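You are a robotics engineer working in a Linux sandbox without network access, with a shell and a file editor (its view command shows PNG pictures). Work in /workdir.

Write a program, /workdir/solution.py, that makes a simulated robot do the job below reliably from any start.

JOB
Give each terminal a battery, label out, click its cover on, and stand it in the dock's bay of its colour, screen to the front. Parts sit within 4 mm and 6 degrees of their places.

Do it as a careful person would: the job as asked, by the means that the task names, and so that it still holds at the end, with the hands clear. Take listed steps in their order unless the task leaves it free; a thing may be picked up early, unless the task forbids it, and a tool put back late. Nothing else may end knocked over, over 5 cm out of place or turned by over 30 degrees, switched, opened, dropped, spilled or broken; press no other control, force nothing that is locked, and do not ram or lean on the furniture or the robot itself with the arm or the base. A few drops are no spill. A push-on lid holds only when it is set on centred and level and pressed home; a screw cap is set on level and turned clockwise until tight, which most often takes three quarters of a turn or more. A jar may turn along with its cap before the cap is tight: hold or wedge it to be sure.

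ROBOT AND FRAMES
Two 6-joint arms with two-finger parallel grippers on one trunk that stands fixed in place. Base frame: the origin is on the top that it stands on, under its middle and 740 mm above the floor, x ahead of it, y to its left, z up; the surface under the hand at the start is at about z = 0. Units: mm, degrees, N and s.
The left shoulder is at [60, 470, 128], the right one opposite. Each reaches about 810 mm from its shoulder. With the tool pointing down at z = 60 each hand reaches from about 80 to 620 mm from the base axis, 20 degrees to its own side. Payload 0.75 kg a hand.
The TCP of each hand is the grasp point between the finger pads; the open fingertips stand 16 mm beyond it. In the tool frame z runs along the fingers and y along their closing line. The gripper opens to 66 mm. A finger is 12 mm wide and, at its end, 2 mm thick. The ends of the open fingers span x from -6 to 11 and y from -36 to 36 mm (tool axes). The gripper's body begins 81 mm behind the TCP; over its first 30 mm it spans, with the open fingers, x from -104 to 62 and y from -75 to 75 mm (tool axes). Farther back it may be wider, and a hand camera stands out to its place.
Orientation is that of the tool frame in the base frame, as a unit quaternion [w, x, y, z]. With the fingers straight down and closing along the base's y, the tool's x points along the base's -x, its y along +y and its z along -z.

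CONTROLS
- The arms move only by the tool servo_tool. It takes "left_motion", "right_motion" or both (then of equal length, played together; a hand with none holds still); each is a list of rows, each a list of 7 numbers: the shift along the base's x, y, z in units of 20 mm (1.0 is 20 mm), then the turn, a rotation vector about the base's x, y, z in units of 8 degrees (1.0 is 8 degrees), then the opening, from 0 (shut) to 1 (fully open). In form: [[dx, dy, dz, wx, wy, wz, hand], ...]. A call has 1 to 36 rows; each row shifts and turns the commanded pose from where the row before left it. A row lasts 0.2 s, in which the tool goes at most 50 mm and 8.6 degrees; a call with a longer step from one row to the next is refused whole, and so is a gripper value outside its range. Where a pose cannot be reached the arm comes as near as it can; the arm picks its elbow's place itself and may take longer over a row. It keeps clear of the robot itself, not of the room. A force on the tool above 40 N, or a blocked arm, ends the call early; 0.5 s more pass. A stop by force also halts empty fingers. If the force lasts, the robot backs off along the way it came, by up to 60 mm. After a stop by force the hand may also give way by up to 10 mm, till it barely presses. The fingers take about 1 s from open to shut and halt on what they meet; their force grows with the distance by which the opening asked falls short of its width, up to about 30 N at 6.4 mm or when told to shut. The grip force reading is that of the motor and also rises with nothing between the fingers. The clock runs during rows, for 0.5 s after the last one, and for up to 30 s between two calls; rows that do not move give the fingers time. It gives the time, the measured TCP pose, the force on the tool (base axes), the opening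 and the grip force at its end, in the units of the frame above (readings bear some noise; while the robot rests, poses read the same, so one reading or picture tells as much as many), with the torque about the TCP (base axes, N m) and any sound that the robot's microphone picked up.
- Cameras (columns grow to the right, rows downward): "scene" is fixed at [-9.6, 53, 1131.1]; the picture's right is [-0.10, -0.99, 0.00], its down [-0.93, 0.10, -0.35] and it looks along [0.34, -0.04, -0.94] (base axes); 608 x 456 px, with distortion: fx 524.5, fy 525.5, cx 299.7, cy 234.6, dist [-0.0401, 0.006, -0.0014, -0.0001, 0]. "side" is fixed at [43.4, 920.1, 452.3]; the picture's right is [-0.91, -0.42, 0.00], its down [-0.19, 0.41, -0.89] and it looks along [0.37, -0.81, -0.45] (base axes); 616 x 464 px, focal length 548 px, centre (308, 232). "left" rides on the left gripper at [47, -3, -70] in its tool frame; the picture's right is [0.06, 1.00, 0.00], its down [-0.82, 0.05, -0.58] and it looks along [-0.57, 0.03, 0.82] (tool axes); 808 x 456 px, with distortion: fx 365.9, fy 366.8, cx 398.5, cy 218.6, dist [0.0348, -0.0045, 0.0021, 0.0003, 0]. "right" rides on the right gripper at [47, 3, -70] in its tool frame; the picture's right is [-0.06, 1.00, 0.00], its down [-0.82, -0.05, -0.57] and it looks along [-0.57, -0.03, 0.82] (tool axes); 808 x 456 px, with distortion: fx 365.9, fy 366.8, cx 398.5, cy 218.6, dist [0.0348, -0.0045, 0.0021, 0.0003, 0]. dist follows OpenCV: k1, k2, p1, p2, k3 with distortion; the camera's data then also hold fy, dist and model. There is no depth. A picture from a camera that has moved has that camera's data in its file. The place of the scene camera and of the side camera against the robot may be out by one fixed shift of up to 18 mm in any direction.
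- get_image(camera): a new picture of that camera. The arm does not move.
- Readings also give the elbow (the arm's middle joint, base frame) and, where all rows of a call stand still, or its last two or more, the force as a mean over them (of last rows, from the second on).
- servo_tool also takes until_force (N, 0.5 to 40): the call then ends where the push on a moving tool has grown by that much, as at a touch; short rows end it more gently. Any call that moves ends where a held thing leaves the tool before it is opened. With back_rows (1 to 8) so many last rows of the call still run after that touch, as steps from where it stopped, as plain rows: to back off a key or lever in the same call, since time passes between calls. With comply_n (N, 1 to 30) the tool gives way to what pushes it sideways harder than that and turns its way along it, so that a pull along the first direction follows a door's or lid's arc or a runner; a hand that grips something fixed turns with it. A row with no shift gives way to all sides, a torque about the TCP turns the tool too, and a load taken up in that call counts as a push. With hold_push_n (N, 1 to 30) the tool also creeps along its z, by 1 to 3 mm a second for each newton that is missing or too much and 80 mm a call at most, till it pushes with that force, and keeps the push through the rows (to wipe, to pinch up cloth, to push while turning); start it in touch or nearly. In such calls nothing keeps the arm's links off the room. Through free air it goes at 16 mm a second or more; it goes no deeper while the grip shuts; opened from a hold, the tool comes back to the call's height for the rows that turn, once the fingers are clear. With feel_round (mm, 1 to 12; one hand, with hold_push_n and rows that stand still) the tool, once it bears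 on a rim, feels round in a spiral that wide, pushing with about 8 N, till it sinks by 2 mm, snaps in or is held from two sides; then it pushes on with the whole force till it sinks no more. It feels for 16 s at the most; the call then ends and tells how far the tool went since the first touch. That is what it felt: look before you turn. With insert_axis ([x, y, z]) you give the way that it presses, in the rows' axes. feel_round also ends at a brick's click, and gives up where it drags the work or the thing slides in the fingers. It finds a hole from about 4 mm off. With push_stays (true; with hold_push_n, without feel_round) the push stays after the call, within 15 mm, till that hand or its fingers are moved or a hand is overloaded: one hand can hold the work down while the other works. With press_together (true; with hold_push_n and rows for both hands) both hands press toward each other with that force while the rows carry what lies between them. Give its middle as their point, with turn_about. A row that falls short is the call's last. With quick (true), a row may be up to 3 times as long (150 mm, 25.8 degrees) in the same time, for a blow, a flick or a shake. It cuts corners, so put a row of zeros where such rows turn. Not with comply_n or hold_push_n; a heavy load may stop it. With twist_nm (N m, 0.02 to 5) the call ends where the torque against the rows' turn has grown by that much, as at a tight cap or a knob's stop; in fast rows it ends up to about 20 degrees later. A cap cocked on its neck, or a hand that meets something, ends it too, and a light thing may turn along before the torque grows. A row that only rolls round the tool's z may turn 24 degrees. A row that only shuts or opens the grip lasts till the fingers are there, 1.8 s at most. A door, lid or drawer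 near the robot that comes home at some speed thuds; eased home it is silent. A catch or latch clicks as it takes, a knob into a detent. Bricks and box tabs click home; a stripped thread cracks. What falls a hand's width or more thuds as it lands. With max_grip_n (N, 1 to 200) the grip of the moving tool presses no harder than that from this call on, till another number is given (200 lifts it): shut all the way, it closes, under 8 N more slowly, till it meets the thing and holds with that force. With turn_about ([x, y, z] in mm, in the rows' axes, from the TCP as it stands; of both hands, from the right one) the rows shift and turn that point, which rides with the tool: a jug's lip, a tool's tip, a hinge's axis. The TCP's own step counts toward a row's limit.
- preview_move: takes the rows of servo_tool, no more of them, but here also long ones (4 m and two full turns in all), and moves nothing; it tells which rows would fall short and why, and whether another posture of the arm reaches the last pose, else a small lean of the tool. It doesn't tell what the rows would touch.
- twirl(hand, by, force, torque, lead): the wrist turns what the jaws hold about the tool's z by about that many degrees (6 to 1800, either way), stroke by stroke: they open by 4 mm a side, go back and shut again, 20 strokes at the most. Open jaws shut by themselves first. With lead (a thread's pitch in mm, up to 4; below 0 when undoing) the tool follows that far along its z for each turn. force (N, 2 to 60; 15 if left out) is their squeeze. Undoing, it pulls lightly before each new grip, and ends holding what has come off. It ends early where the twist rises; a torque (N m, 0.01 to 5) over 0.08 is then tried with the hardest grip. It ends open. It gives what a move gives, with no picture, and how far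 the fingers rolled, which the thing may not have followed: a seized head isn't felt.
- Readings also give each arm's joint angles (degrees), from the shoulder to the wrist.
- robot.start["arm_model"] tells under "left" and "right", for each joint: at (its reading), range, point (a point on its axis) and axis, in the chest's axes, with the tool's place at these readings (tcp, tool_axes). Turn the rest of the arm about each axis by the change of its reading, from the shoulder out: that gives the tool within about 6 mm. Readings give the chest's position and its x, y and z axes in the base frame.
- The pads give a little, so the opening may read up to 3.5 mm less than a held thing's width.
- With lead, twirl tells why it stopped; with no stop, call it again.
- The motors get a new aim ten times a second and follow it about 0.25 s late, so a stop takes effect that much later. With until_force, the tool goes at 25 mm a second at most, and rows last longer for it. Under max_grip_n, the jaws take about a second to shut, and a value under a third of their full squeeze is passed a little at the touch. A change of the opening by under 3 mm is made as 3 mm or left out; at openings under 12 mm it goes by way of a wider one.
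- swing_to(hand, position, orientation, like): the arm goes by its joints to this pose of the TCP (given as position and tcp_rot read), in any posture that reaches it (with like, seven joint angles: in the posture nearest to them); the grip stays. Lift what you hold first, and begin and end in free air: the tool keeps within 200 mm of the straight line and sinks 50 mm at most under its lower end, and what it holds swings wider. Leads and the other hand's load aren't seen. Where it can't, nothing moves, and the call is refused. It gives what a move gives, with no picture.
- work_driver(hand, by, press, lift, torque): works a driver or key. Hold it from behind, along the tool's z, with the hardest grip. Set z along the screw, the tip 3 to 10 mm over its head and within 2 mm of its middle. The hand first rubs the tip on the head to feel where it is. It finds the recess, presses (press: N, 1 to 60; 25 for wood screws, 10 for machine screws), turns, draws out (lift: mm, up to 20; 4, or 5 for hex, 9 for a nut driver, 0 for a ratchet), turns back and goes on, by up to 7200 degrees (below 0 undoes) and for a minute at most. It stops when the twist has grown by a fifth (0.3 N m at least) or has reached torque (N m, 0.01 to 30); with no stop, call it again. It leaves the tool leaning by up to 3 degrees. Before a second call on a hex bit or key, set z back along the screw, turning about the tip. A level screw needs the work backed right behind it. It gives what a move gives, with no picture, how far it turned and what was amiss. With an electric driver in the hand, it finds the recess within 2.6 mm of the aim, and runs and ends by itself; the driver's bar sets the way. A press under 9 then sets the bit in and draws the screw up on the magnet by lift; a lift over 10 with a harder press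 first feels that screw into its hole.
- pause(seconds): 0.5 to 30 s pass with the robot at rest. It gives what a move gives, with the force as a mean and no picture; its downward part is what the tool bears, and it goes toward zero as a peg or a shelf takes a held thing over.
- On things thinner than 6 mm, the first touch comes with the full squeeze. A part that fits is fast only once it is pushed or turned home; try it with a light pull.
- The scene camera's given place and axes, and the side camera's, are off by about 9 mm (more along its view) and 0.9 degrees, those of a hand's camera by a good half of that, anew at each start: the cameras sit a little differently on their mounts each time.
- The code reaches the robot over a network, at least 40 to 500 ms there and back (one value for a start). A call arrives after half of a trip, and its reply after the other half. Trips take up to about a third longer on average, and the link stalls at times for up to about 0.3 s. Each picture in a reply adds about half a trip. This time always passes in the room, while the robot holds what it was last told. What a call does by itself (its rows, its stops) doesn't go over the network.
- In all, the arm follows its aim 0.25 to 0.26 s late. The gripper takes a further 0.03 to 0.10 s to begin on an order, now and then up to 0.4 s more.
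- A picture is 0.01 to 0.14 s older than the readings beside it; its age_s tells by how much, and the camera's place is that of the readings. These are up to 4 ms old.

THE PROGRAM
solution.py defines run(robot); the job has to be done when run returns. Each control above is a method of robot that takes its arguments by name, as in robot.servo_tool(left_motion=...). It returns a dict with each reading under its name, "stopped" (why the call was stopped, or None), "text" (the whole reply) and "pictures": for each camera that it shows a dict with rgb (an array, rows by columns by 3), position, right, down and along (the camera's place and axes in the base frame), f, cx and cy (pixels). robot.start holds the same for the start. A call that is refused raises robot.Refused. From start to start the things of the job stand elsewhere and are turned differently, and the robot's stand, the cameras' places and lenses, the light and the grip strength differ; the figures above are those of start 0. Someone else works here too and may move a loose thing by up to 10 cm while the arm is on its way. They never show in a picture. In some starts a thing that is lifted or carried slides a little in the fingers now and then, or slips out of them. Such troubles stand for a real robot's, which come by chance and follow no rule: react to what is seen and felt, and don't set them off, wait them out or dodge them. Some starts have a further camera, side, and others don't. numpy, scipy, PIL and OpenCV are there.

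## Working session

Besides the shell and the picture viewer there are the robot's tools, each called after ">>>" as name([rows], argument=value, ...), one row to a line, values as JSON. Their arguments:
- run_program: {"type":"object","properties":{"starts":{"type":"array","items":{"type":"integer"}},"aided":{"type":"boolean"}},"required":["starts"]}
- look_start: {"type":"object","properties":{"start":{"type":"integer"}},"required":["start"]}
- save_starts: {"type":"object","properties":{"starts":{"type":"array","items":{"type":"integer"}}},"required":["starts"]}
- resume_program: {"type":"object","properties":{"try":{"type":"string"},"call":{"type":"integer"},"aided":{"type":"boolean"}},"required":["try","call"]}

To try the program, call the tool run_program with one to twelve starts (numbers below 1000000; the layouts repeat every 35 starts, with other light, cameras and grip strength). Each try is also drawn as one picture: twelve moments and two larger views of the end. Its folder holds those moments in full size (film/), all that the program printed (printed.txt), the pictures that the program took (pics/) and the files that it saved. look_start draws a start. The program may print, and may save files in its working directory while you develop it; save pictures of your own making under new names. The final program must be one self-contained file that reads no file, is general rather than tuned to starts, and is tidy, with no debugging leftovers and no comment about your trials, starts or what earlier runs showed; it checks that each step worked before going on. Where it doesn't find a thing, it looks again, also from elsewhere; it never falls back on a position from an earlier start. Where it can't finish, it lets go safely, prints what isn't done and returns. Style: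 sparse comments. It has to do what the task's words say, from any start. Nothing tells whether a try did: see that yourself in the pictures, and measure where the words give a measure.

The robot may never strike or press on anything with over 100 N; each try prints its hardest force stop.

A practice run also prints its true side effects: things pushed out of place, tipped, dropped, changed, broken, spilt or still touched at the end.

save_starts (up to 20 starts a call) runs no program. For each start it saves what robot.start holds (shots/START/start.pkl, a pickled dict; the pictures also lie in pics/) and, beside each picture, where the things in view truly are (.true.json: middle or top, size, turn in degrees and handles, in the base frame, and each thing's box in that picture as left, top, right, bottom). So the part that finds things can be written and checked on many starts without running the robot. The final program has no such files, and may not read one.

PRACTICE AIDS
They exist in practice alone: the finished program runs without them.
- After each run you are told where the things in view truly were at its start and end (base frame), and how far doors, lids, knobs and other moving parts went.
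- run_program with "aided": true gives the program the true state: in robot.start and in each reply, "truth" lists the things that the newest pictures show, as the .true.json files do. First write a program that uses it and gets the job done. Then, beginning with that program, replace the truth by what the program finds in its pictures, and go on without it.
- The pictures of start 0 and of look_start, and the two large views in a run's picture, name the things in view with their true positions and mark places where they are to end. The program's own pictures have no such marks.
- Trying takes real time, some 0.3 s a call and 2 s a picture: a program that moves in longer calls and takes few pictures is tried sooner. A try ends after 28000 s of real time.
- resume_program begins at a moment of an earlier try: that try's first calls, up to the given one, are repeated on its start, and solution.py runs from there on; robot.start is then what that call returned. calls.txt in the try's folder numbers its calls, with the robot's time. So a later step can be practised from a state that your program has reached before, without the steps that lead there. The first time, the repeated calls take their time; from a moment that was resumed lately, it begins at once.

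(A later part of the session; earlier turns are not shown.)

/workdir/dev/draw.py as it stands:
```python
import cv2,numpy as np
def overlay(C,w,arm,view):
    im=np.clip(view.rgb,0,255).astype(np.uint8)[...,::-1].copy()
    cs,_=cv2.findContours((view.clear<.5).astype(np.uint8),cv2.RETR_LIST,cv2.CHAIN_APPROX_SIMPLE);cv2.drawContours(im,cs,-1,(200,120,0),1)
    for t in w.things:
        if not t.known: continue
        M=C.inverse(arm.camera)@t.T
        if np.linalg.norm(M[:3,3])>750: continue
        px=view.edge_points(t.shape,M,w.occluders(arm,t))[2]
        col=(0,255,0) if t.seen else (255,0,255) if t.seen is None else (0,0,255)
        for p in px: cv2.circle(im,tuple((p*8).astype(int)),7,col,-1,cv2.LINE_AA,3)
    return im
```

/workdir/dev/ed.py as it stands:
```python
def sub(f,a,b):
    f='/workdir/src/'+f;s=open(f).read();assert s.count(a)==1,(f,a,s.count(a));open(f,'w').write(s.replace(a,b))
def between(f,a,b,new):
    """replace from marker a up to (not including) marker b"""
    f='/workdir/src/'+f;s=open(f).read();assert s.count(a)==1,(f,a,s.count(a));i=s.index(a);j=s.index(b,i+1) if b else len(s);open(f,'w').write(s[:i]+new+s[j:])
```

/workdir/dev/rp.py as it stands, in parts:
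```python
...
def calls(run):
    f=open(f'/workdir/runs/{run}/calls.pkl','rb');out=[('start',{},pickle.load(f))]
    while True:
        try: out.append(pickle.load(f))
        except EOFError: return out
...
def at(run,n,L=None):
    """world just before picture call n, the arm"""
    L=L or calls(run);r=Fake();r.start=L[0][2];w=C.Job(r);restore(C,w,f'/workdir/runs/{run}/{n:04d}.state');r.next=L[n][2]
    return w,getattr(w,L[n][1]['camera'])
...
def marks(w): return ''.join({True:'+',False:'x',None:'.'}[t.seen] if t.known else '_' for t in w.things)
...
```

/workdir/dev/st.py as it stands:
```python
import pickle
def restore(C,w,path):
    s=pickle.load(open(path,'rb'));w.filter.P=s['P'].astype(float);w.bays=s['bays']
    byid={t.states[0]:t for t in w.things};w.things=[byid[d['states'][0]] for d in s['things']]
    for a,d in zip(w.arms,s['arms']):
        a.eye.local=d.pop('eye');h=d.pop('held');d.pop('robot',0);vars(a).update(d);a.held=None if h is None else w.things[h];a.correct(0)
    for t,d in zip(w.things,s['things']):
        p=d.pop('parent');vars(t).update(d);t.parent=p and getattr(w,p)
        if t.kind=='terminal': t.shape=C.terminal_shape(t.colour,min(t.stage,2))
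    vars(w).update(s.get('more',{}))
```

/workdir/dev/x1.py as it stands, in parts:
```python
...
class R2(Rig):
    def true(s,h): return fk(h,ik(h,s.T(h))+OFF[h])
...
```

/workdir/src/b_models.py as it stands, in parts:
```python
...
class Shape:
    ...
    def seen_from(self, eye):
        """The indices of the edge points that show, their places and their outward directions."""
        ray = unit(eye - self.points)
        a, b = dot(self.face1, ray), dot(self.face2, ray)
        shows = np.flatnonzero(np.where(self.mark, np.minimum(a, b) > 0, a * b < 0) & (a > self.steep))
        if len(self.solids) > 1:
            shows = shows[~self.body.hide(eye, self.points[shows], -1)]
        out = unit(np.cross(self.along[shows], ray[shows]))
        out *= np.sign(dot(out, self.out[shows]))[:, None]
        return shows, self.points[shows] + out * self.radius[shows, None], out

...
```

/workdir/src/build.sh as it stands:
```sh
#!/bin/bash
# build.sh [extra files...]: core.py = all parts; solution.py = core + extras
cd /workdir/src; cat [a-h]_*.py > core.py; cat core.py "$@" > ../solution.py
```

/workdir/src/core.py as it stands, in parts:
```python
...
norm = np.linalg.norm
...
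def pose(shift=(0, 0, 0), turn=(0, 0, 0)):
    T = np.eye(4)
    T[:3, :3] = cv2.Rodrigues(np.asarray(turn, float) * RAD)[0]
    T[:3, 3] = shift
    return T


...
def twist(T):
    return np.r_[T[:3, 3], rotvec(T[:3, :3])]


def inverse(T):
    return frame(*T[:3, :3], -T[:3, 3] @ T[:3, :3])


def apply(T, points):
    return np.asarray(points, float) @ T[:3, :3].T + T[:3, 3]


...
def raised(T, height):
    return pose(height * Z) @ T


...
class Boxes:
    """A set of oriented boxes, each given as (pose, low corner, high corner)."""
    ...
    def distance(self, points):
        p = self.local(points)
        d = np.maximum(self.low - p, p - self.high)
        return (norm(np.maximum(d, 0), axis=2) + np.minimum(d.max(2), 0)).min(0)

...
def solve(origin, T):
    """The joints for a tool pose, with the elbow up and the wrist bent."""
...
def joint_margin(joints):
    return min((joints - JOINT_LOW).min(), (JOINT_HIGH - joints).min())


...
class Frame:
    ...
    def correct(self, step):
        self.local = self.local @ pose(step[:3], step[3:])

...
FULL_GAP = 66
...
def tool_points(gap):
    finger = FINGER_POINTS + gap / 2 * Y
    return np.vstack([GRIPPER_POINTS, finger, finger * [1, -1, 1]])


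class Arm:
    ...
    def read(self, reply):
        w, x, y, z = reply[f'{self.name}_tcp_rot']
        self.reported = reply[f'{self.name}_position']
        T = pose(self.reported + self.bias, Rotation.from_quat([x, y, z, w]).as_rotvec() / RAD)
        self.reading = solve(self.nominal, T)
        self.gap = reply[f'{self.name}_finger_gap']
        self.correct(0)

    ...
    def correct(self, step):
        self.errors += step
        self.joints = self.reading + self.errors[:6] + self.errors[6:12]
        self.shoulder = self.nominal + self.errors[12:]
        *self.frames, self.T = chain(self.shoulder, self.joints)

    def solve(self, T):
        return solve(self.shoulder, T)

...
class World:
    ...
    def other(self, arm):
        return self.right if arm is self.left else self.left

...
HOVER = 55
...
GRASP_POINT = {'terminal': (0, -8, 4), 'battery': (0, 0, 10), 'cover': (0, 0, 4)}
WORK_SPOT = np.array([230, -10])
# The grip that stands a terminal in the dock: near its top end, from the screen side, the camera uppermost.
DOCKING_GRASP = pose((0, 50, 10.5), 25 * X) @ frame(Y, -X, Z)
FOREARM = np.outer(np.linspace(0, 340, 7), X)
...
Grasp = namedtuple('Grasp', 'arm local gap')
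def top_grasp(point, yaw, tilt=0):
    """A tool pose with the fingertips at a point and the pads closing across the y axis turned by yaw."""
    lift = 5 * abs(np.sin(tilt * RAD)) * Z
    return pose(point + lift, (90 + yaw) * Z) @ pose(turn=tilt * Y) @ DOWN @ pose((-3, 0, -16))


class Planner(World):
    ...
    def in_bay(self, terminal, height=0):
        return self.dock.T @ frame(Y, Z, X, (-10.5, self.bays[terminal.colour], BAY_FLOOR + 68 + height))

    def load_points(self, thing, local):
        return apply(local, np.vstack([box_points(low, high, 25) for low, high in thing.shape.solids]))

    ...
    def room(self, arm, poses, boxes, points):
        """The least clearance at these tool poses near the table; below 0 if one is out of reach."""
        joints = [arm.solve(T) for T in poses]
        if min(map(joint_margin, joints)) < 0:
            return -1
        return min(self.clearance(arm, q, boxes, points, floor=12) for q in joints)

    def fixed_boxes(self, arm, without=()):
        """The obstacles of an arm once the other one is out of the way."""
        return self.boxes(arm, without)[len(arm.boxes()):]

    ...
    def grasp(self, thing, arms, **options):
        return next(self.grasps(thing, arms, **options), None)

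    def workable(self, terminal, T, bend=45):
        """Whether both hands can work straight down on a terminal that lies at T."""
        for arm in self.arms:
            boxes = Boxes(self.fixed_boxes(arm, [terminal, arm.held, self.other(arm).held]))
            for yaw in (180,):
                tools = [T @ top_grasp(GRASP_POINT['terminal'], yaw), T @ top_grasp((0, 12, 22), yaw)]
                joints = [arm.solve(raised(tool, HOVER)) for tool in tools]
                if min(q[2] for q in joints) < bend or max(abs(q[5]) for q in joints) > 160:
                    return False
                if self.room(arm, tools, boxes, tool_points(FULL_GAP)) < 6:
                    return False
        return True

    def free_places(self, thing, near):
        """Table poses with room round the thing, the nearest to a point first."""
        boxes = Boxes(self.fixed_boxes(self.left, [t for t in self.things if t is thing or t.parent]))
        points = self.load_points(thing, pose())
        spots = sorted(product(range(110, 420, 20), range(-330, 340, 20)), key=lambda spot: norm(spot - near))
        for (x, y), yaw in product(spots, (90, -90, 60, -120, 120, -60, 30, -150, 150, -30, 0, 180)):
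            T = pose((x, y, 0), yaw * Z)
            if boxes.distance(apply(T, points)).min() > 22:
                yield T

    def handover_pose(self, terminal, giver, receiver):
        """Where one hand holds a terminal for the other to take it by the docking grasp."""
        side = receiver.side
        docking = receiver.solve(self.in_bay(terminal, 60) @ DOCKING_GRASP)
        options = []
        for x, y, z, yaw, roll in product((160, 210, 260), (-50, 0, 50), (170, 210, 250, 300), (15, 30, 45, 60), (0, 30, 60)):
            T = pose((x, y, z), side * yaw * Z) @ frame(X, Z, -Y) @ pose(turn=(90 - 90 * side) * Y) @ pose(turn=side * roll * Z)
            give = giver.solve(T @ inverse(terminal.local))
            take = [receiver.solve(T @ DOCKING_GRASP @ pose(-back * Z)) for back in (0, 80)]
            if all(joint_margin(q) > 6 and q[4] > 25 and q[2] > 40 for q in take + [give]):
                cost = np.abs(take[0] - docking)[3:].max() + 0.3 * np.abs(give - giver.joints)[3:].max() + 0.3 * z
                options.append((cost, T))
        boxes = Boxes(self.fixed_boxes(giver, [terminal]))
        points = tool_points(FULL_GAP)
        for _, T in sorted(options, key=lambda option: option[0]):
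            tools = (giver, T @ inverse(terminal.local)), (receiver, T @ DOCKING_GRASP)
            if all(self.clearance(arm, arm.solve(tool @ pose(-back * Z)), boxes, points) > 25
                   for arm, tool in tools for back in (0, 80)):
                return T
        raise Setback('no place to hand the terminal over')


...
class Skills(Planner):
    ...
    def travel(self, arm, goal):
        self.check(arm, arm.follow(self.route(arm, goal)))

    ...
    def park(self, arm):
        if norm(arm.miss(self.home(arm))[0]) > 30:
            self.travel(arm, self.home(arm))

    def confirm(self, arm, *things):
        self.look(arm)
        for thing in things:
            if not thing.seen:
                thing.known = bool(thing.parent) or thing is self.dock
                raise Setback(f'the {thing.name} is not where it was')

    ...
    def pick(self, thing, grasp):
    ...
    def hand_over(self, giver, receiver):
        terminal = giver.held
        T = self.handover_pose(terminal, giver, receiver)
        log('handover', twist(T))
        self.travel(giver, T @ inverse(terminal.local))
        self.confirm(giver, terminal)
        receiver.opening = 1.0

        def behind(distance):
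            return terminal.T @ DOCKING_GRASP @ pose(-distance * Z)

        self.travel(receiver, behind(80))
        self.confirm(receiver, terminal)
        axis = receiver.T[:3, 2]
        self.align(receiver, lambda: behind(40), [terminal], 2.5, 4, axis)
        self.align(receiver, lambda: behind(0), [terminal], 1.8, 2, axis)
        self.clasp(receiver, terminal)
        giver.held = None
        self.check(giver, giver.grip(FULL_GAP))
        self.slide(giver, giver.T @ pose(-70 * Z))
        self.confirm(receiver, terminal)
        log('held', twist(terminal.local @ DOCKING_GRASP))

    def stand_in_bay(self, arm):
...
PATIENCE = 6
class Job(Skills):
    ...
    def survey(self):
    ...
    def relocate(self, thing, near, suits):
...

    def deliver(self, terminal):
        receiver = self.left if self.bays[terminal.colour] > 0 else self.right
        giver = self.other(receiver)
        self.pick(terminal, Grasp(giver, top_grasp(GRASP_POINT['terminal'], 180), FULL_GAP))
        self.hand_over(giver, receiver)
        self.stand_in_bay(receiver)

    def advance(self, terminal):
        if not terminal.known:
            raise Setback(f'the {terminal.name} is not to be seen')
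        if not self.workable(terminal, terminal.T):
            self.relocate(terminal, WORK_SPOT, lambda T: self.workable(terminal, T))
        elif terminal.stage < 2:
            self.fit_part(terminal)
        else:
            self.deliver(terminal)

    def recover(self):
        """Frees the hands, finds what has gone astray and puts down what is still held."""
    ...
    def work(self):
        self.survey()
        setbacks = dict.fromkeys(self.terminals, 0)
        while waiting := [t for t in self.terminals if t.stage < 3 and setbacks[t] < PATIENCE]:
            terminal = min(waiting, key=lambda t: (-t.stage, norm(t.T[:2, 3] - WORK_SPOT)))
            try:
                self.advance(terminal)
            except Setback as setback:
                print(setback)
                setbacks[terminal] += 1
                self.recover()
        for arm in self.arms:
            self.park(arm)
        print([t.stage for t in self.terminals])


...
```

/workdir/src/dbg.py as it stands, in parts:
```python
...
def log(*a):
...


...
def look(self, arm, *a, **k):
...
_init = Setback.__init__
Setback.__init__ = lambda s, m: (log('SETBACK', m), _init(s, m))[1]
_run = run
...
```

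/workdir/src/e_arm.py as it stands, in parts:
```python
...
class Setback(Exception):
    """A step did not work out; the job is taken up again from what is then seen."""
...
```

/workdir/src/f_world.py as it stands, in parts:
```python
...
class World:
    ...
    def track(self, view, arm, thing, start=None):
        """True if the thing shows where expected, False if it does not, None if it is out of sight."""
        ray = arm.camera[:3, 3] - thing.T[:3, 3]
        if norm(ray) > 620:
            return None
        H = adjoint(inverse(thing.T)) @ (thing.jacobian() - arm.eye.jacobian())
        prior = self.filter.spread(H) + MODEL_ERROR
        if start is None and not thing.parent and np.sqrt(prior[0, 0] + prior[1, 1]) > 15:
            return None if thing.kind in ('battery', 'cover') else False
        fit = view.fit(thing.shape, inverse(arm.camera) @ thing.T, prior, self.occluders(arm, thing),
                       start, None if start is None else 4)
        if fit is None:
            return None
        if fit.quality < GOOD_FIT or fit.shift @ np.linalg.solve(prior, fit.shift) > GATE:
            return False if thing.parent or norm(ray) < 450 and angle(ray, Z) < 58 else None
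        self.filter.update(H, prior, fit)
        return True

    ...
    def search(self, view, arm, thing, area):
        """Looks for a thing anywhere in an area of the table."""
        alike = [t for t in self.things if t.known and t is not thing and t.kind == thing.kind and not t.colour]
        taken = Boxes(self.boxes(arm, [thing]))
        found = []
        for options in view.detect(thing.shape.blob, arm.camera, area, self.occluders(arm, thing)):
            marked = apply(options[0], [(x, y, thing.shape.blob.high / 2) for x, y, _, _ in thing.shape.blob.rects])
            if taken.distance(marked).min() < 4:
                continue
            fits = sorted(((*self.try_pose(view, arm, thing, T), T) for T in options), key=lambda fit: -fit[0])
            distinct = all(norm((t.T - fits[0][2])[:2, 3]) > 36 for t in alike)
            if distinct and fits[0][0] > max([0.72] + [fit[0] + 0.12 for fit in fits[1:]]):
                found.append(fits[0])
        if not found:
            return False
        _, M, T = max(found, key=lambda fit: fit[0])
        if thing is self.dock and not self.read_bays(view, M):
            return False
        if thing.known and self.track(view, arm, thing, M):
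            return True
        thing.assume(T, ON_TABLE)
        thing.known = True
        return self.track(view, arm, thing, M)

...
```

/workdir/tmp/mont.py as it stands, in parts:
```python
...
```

View /workdir/tmp/m.png

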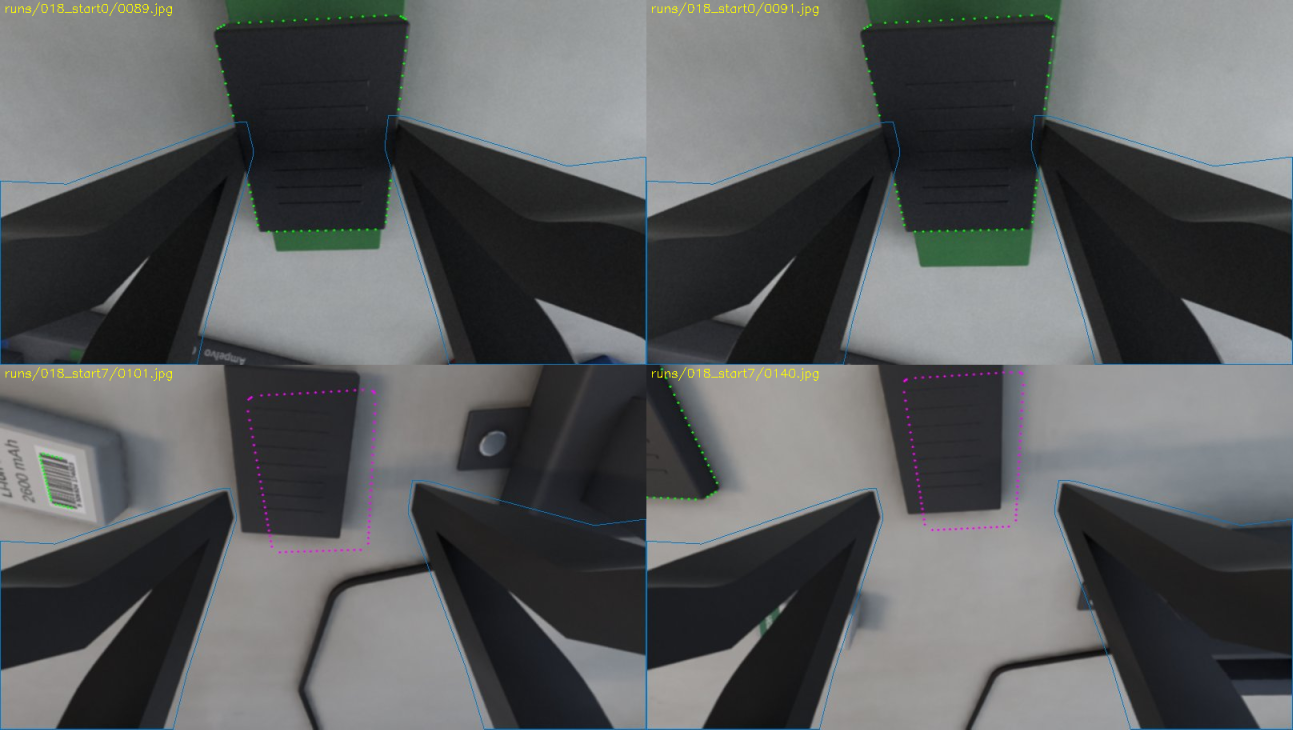

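```bash
cd /workdir; ./py - <<'E'
from ed import *
sub('b_models.py',"self.points[shows], -1)]","self.points[shows], -2)]")
sub('f_world.py',"""        thing.known = True
        return self.track(view, arm, thing, M)""","""        thing.known = bool(self.track(view, arm, thing, M))
        return thing.known""")
sub('f_world.py',"if norm(ray) > 620:","if start is None and norm(ray) > 620:")
sub('dbg.py',"""Setback.__init__ = lambda s, m: (log('SETBACK', m), _init(s, m))[1]""","""LIMIT = 4


def _count(s, m):
    global LIMIT
    log('SETBACK', m)
    _init(s, m)
    LIMIT -= 1
    if LIMIT < 0:
        raise RuntimeError('too many: ' + m)


Setback.__init__ = _count""")
E
src/build.sh dbg.py; cat > tmp/t5.py <<'E'
from rp import *
for n in (89,91):
    w,arm=at('018_start0',n);v=w.look(arm);print(marks(w))
E
./py tmp/t5.py; sed -i 's/^LIMIT = 4/LIMIT = 2/' src/dbg.py; src/build.sh dbg.py
```

```text
...+....+...
...+....+...
```

>>> run_program(starts=[0,7])

```text
start 0: the program ran to its end; ended at 488 s after 414 calls; force stops 0; side effects: terminal blue is still touched; picture: runs/019_start0/film.png
truly, at the start (base frame, mm): red terminal middle [371.0, 238.0, 11.0], turned 103.0 degrees; battery pack middle [509.0, -364.0, 9.0], turned -123.0 degrees; yellow terminal middle [257.0, 470.0, 11.0], turned -127.0 degrees; battery pack middle [411.0, -68.0, 9.0], turned -12.0 degrees; green terminal middle [309.0, 86.0, 11.0], turned 90.0 degrees; battery pack middle [235.0, -196.0, 9.0], turned 98.0 degrees; blue terminal middle [368.0, 333.0, 11.0], turned 88.0 degrees; battery pack middle [237.0, -296.0, 9.0], turned -116.0 degrees; battery cover middle [308.0, -65.0, 6.0], turned -15.0 degrees; battery cover middle [384.0, -209.0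, 6.0], turned -73.0 degrees; battery cover middle [390.0, -364.0, 6.0], turned 37.0 degrees; battery cover middle [359.0, -505.0, 6.0], turned 178.0 degrees; terminal leaflet middle [614.0, 317.0, 133.0], turned -84.0 degrees
truly, at the end (base frame, mm): red terminal middle [494.0, 124.0, 92.0], turned 90.0 degrees; battery pack middle [170.0, -38.0, 179.0], turned 137.0 degrees; yellow terminal middle [257.0, 470.0, 11.0], turned -127.0 degrees; battery pack middle [502.0, -58.0, 103.0], turned 90.0 degrees; green terminal middle [494.0, -58.0, 92.0], turned 91.0 degrees; battery pack middle [502.0, 123.0, 103.0], turned 90.0 degrees; blue terminal middle [165.0, -43.0, 168.0], turned 137.0 degrees; battery pack middle [237.0, -296.0, 9.0], turned -116.0 degrees; battery cover middle [511.0, -58.0, 104.0], turned -89.0 degrees; battery cover middle [511.0, 124.0, 104.0], turned -90.0 degrees; battery cover middle [176.0, -31.0, 180.0], turned 137.0 degrees; battery cover middle [359.0, -505.0, 6.0], turned 178.0 degrees
the green terminal is not where it was
the blue terminal is not where it was
RuntimeError: too many: the blue terminal is not where it was
calls 414 wall 871 cpu 33

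start 7: the program ran to its end; ended at 635 s after 492 calls; force stops 0; side effects: none; picture: runs/019_start7/film.png
truly, at the start (base frame, mm): red terminal middle [358.0, 285.0, 11.0], turned 95.0 degrees; battery pack middle [492.0, -340.0, 9.0], turned 161.0 degrees; yellow terminal middle [346.0, 534.0, 11.0], turned 145.0 degrees; battery pack middle [155.0, -218.0, 9.0], turned 28.0 degrees; green terminal middle [247.0, 151.0, 11.0], turned 115.0 degrees; battery pack middle [359.0, 36.0, 9.0], turned -44.0 degrees; blue terminal middle [398.0, 383.0, 11.0], turned 102.0 degrees; battery pack middle [295.0, -375.0, 9.0], turned 170.0 degrees; battery cover middle [321.0, -55.0, 6.0], turned 100.0 degrees; battery cover middle [497.0, -238.0, 6.0], turned -97.0 degrees; battery cover middle [389.0, -243.0, 6.0], turned 90.0 degrees; battery cover middle [373.0, -377.0, 6.0], turned -96.0 degrees; terminal leaflet middle [629.0, 408.0, 133.0], turned -90.0 degrees
truly, at the end (base frame, mm): red terminal middle [495.0, 173.0, 92.0], turned 90.0 degrees; battery pack middle [502.0, 173.0, 103.0], turned 90.0 degrees; yellow terminal middle [495.0, 84.0, 92.0], turned 90.0 degrees; battery pack middle [503.0, -96.0, 103.0], turned 90.0 degrees; green terminal middle [495.0, -7.0, 92.0], turned 90.0 degrees; battery pack middle [502.0, -6.0, 103.0], turned 90.0 degrees; blue terminal middle [495.0, -96.0, 92.0], turned 90.0 degrees; battery pack middle [502.0, 83.0, 103.0], turned 90.0 degrees; battery cover middle [511.0, -7.0, 104.0], turned 90.0 degrees; battery cover middle [511.0, 173.0, 104.0], turned -90.0 degrees; battery cover middle [512.0, -96.0, 104.0], turned 90.0 degrees; battery cover middle [511.0, 84.0, 104.0], turned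 -90.0 degrees; terminal leaflet middle [629.0, 408.0, 133.0], turned -90.0 degrees
[3, 3, 3, 3]
calls 492 wall 1107 cpu 36
```

```bash
cd /workdir; for s in 0 7; do echo == $s; grep -v "look\|^  [A-Za-z ]\|^$\|align" runs/019_start$s/log.txt | cut -c1-130 | sed -n '/pick cover/,$p' | head -36; done
```

```text
== 0
79 pick cover right [314.1 -68.   -0.1  -0.1   0.  164.1] [ -0.   -3.   20.  127.3 127.3   0. ]
86 clasp cover 45.2
88 held [ 0.  -0.  -0.6  0.1  0.3  0.2]
103   lowered [-0.3  0.4  1.4 -0.1  0.   0.1] [0.3, -3.4, 4.1]
104 REPLY None {'heard': 'snap'}
104 press 14 [2.2, 5.6, 16.6] [222.8 -14.9  40.4]
108 seated cover [ 0.2  0.   0.7  0.5 -0.1 -0.2]
109 pick green terminal left [230.4 -10.3  -0.4   0.   -0.1 120.3] [ -0.  -11.   20.  127.3 127.3   0. ]
121 clasp green terminal 55.4
123 held [ 0.3 -0.1 -0.6 -0.   0.1  0.1]
123 handover [210.  -50.  210.   52.4  90.7  90.7]
125 SETBACK the green terminal is not where it was
126 put green terminal [230. -50.   0.   0.   0.  90.]
134 pick green terminal left [230.4 -48.9  -0.1   0.2   0.   90.4] [ -0.  -11.   20.  127.3 127.3   0. ]
147 clasp green terminal 55.4
149 held [-0.1  0.   0.6 -0.1 -0.   0.2]
149 handover [210.  -50.  210.   52.4  90.7  90.7]
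160 clasp green terminal 55.4
163 held [ 0.2 -0.   0.1 -0.2 -0.3 -0.1]
176 bay 20 [-1.  18.6  0.5 -0.1  0.1  0.1] [1.1, 0.3, 2.0]
178 bay -1 [-1.3  0.4 -0.6 -0.   0.5  0. ] [2.3, 2.2, 2.6]
181 docked [-1.  -1.1 -0.3  0.2  0.5  0.1]
181 pick red terminal left [381.3 235.2  -0.   -0.1  -0.1 102.3] [ -0.  -11.   20.  127.3 127.3   0. ]
193 clasp red terminal 55.4
195 held [ 0.5  0.   0.2  0.  -0.2 -0.1]
195 put red terminal [230. -10.   0.   0.   0.  90.]
203 pick battery right [ 239.6 -197.6   -0.    -0.    -0.    97.3] [ -0.   -3.   26.  127.3 127.3   0. ]
213 clasp battery 35.1
215 held [ 0.5  0.1 -0.5 -0.1  0.6  0.3]
226   lowered [ 1.1 -1.6 11.9 -0.4 -0.6  0.4] [0.6, -1.2, 9.1]
237   lowered [-0.4  0.5  6.6  0.1  0.2  0.1] [0.0, 1.1, 2.9]
240 seated battery [-0.5  0.2  0.4  0.9 -0.3  0. ]
241 pick cover right [ 388.5 -212.4    0.    -0.1   -0.   106.3] [ -0.   -3.   20.  127.3 127.3   0. ]
248 clasp cover 45.2
250 held [-1.1  0.  -1.   0.   0.1  0.1]
263   lowered [-0.3 -0.2  1.5  0.  -0.2 -0.1] [-2.3, -5.9, 3.9]
== 7
71 pick cover right [330.2 -49.4   0.1   0.1  -0.  100.3] [ -0.   -3.   20.  127.3 127.3   0. ]
80 clasp cover 45.1
82 held [-1.4  0.  -1.3  0.1  0.3  0.1]
95   lowered [-0.2 -0.2  1.6  0.2 -0.1  0.1] [0.9, 2.4, 7.4]
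96 REPLY None {'heard': 'snap'}
96 press 14 [2.5, 8.5, 19.0] [222.8 -12.3  40.1]
100 seated cover [ 0.1 -0.2  0.7  0.6  0.1  0.1]
101 pick green terminal left [231.   -7.3   0.1   0.1  -0.  120.6] [ -0.  -11.   20.  127.3 127.3   0. ]
113 clasp green terminal 55.5
115 held [-0.6  0.  -1.1 -0.   0.4 -0.2]
115 handover [160.  -50.  170.   41.8 100.8 100.8]
128 clasp green terminal 55.5
131 held [-0.4 -0.   0.7  0.1 -0.6 -0.2]
142 bay 20 [-1.2 21.3 -0.1 -0.4  0.   0.6] [1.6, 2.1, 2.1]
144 bay -1 [-1.4  2.1 -0.7 -0.4  0.1  0.7] [-0.9, 0.5, 2.2]
147 docked [-0.1 -1.   0.   0.9 -0.5 -0. ]
147 pick red terminal left [362.3 291.1   0.    0.1   0.   96.1] [ -0.  -11.   20.  127.3 127.3   0. ]
155 clasp red terminal 55.5
157 held [-0.2  0.   0.1  0.1 -0.2 -0. ]
157 put red terminal [230. -10.   0.   0.   0.  90.]
165 pick battery right [ 505.5 -332.1    0.     0.     0.   161.4] [ -0.   -3.   26.  127.3 127.3   0. ]
173 clasp battery 35.0
175 held [-0.8 -0.   0.2 -0.1  0.8  0.1]
190   lowered [ 2.2 -0.3 12.   0.1 -0.7 -0.2] [-1.5, 0.3, 10.2]
199   lowered [ 0.2 -0.7  6.1 -0.4 -0.2 -0. ] [0.0, 1.7, 2.9]
202 seated battery [ 0.3 -1.1 -0.2  0.3 -0.4 -0.2]
203 pick cover right [ 509.5 -229.3   -0.2    0.     0.1   83.7] [ -0.   -3.   20.  127.3 127.3   0. ]
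210 clasp cover 45.1
212 held [-0.7 -0.  -1.1  0.   0.2  0.1]
219   lowered [ 0.1 -0.6  1.6  0.3 -0.2 -0.3] [-0.7, -0.8, 7.1]
220 REPLY None {'heard': 'snap'}
220 press 14 [0.7, 3.1, 19.9] [222.9 -10.5  40. ]
224 seated cover [-0.  -0.6  0.2  0.6 -0.1 -0.4]
225 pick red terminal right [232.1 -10.6   0.1   0.    0.1  91.1] [ -0.  -11.   20.  127.3 127.3   0. ]
232 clasp red terminal 55.5
234 held [0.4 0.1 0.1 0.  0.5 0.1]
```

```bash
cd /workdir; mkdir -p bak; cp -r src bak/src_019; grep SETBACK runs/019_start0/log.txt; ls runs/019_start7/film; python3 tmp/mont.py tmp/m.png 3 0.62 runs/019_start0/0125.jpg runs/019_start0/0151.jpg runs/019_start0/0153.jpg runs/019_start0/0159.jpg runs/019_start0/0163.jpg runs/019_start0/0174.jpg runs/019_start0/0178.jpg runs/019_start0/0181.jpg runs/019_start0/0414.jpg; python3 tmp/mont.py tmp/a.png 2 1 $(ls runs/019_start7/film/* | tail -2)
```

```text
125 SETBACK the green terminal is not where it was
394 SETBACK the blue terminal is not where it was
414 SETBACK the blue terminal is not where it was
00_0s.png
01_22s.png
02_59s.png
03_90s.png
04_115s.png
05_146s.png
06_212s.png
07_264s.png
08_331s.png
09_411s.png
10_562s.png
11_635s.png
```

View /workdir/tmp/m.png

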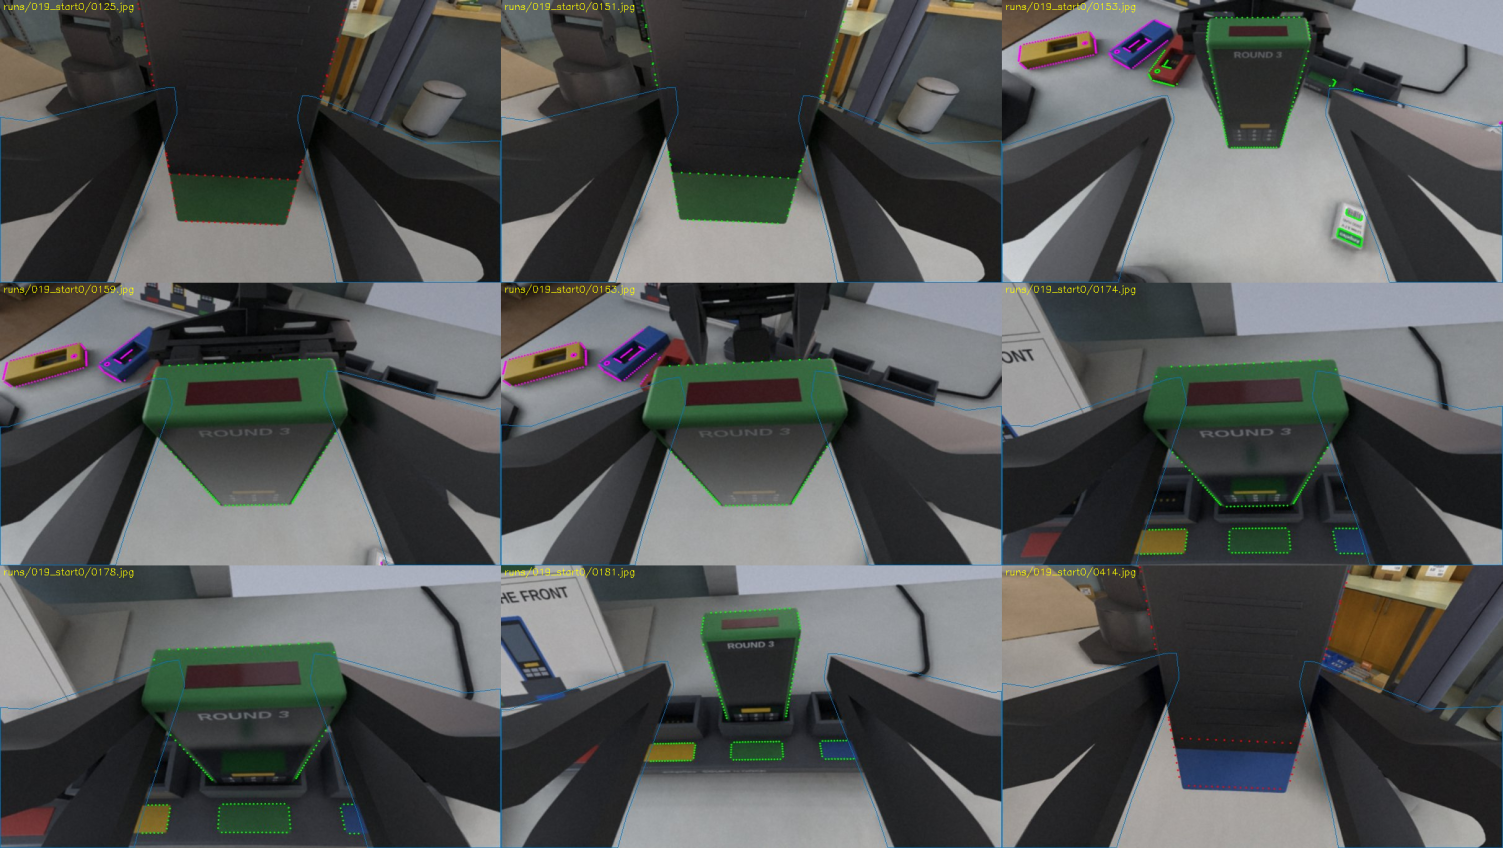

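View /workdir/runs/019_start7/film.png

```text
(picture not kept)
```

```bash
cd /workdir; ./py - <<'E'
from ed import *
sub('h_job.py',"""        self.travel(giver, T @ inverse(terminal.local))
        self.confirm(giver, terminal)
""","""        self.travel(giver, T @ inverse(terminal.local))
""")
between('g_plan.py',"    def workable(","    def handover_pose",'''    def workable(self, terminal, T, bend=45):
        """Whether both hands can work straight down on a terminal that lies at T."""
        tools = [T @ top_grasp(point, 180) for point in (GRASP_POINT['terminal'], (0, 12, 22))]
        joints = np.array([arm.solve(raised(tool, HOVER)) for arm in self.arms for tool in tools])
        if joints[:, 2].min() < bend or np.abs(joints[:, 5]).max() > 155:
            return False
        without = [terminal] + [arm.held for arm in self.arms]
        return all(self.room(arm, tools, Boxes(self.fixed_boxes(arm, without)), tool_points(FULL_GAP)) > 6
                   for arm in self.arms)

    def free_places(self, thing, near):
        """Table poses with room round the thing, the nearest to a point first."""
        boxes = Boxes(self.fixed_boxes(self.left, [t for t in self.things if t is thing or t.parent]))
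        points = self.load_points(thing, pose())
        spots = sorted(product(range(110, 420, 20), range(-330, 340, 20)), key=lambda spot: norm(spot - near))
        for (x, y), yaw in product(spots, (90, -90, 60, -120, 120, -60, 30, -150, 150, -30, 0, 180)):
            T = pose((x, y, 0), yaw * Z)
            if boxes.distance(apply(T, points)).min() > 22:
                yield T

''')
between('h_job.py',"    def deliver(","    def advance(",'''    def deliver(self, terminal):
        docked = [(self.in_bay(terminal), *solid) for solid in terminal.shape.solids]
        for thing in self.things:
            if thing.known and thing not in (self.dock, terminal) and thing.stage < 3:
                if self.grasp(thing, self.arms) and not self.grasp(thing, self.arms, extra=docked):
                    return self.relocate(thing, STORE_SPOT * np.sign([1, thing.T[1, 3]]),
                                         lambda T: self.grasp(thing, self.arms, T=T, extra=docked))
        receiver = self.left if self.bays[terminal.colour] > 0 else self.right
        giver = self.other(receiver)
        self.pick(terminal, Grasp(giver, top_grasp(GRASP_POINT['terminal'], 180), FULL_GAP))
        self.hand_over(giver, receiver)
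        self.stand_in_bay(receiver)

''')
sub('g_plan.py',"WORK_SPOT = np.array([230, -10])\n","WORK_SPOT = np.array([230, -10])\nSTORE_SPOT = np.array([200, 230])\n")
between('h_job.py',"        setbacks = dict","        for arm in self.arms:\n            self.park(arm)\n        print",'''        setbacks, upset = dict.fromkeys(self.terminals, 0), False
        while waiting := [t for t in self.terminals if t.stage < 3 and setbacks[t] < PATIENCE]:
            terminal = min(waiting, key=lambda t: (-t.stage, norm(t.T[:2, 3] - WORK_SPOT)))
            try:
                if upset:
                    self.recover()
                upset = False
                self.advance(terminal)
            except Setback as setback:
                print(setback)
                setbacks[terminal] += 1
                upset = True
''')
E
src/build.sh; cat > dev/dry.py <<'E'
"""dry run of the planner from a world state: no pictures, perfect arms"""
from rp import *
from core import *
import core
class Dry:
    def __init__(s,start): s.start=start;s.rows=0
def dry(w,verbose=False):
    core.log=(lambda *a:print('   ',*a) if a[0] in('pick','put','handover') else None) if verbose else lambda *a:None
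    st=dict(rows=0,minroom=99,picks=0)
    def follow(arm,path,speed=36,free=True,**k):
        for q in path:
            if joint_margin(q)<-2: print('   LIMIT',arm.name,q)
        arm.reading=arm.reading+path[-1]-arm.joints;arm.correct(0)
    def grip(arm,gap,**k):
        arm.gap=gap;arm.opening=gap/66
        if gap==0: st['picks']+=1;arm.gap=min((t for t in w.things if t is not w.dock),key=lambda t:t.shape.body.distance(apply(inverse(t.T)@arm.T,[(3,0,14)]))[0]).shape.width
    def look(arm,survey=False):
        arm.gap=arm.gap if arm.held else arm.opening*66
        for t in w.things: t.seen=True
    for a in w.arms:
        a.follow=follow.__get__(a);a.grip=grip.__get__(a);a.push=lambda *a:None;a.reply={'heard':'snap','left_contact_force':0,'right_contact_force':0}
    w.look=look;w.survey=lambda:None
    t=time.process_time();w.work();print('picks',st['picks'],'cpu %.0f'%(time.process_time()-t))
def surveyed(run):
    L=calls(run);lg=open(f'/workdir/runs/{run}/log.txt').read().split('\n')
    n=[int(l.split()[0]) for l in lg if ' look ' in l];p=[int(l.split()[0]) for l in lg if ' pick ' in l]
    n=max(k for k in n if not p or k<=p[0]);w,arm=at(run,n,L);w.look(arm,True);return w
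if __name__=='__main__':
    for run in sys.argv[1:]:
        if run=='-v': continue
        w=survey(run) if run<'011' else surveyed(run);print(run,marks(w),twist(w.dock.T)[[0,1,5]]);dry(w,'-v' in sys.argv)
E
./py dev/dry.py 010_start0 010_start1 010_start7; ./py dev/dry.py 010_start22 -v
```

```text
010_start0 .......+.+... [502.4 -17.6  -0.8]
[3, 3, 3, 3]
picks 20 cpu 9
010_start1 ......+..++.. [501.  -12.6  -0.1]
[3, 3, 3, 3]
picks 19 cpu 8
010_start7 .....+.+.+... [504.6  45.6   0.8]
[3, 3, 3, 3]
picks 20 cpu 9
010_start22 ++.+.+++.++.. [347.7 -63.2   0.2]
    pick green terminal left [212.5  96.4  -0.1  -0.   -0.   88.3] [ -0.  -11.   20.  127.3 127.3   0. ]
    put green terminal [210. -10.   0.   0.   0.  30.]
    pick battery right [ 176.8 -110.     0.    -0.    -0.  -112.5] [ -0.   -3.   26.  127.3 127.3   0. ]
    pick cover right [ 231.1 -196.6   -0.1    0.    -0.   105.7] [ -0.   -3.   20.  127.3 127.3   0. ]
    pick green terminal left [210. -10.  -0.   0.   0.  30.] [ -0.  -11.   20.  127.3 127.3   0. ]
    handover [160.  -50.  210.   41.8 100.8 100.8]
    pick red terminal left [164.6 191.4  -0.1  -0.    0.   89.8] [ -0.  -11.   20.  127.3 127.3   0. ]
    put red terminal [210. -10.   0.   0.   0.  30.]
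    pick battery right [ 443.9 -390.4    0.     0.    -0.   -58.7] [ -0.   -3.   26.  127.3 127.3   0. ]
    pick cover right [ 119.3 -251.8   -0.    -0.    -0.    78.1] [ -0.   -3.   20.  127.3 127.3   0. ]
    pick red terminal right [210. -10.  -0.   0.   0.  30.] [ -0.  -11.   20.  127.3 127.3   0. ]
    handover [160.   50.  300.   84.9  35.2  35.2]
    pick blue terminal left [156.4 294.9   0.    0.   -0.   72.8] [ -0.  -11.   20.  127.3 127.3   0. ]
    put blue terminal [210. -10.   0.   0.   0.  30.]
    pick battery right [  12.5 -139.3   -0.1   -0.    -0.    14.6] [   0.     3.    26.   127.3 -127.3   -0. ]
    pick cover right [ 256.7 -399.6    0.     0.    -0.   100.8] [ -0.   -3.   20.  127.3 127.3   0. ]
    pick blue terminal left [210. -10.  -0.   0.   0.  30.] [ -0.  -11.   20.  127.3 127.3   0. ]
    handover [160.    0.  210.   29.6 110.4 110.4]
    pick yellow terminal left [249.9 401.9  -0.    0.   -0.   83.8] [ -0.  -11.   20.  127.3 127.3   0. ]
    put yellow terminal [210. -10.   0.   0.   0.  30.]
    pick battery right [ -32.1 -260.6    0.1    0.    -0.    -9.7] [ -0.   -3.   26.  127.3 127.3   0. ]
no cover within reach
no cover within reach
no cover within reach
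no cover within reach
no cover within reach
no cover within reach
[3, 1, 3, 3]
picks 17 cpu 16
```

```bash
cd /workdir; cat > tmp/t5.py <<'E'
from rp import *
from core import *
w=survey('010_start22')
for t in w.things: print(t.name,twist(t.T)[[0,1,5]],bool(w.grasp(t,w.arms)) if t.kind!='dock' else '')
import json;print([(t['name'],t['middle']) for t in json.load(open('shots/22/pics/000_scene.true.json'))['things'] if 'cover' in t['name']] if 0 else open('shots/22/pics/000_scene.true.json').read()[:300])
E
./py tmp/t5.py
```

```text
dock [347.7 -63.2   0.2] 
red terminal [164.6 191.4  89.8] True
yellow terminal [249.9 401.9  83.8] True
green terminal [212.5  96.4  88.3] True
blue terminal [156.4 294.9  72.8] True
battery [ 176.8 -110.  -112.5] True
battery [  12.5 -139.3   14.6] True
battery [ -32.1 -260.6   -9.7] True
battery [ 443.9 -390.4  -58.7] True
cover [ 231.1 -196.6  105.7] True
cover [ 119.3 -251.8   78.1] True
cover [ 256.7 -399.6  100.8] True
cover [ 142.1 -351.5   56.7] False
{"time_s": 0.0, "things": [{"name": "red terminal", "centre": [162.0, 194.0, 11.0], "size": [56.0, 136.0, 21.0], "yaw": 90.0, "tilt": 0, "foot_top_z": [0.0, 21.0], "box": [342, 198, 365, 254]}, {"name": "battery pack", "centre": [-36.0, -259.0, 9.0], "size": [36.0, 56.0, 18.0], "yaw": -10.0, "tilt":
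```

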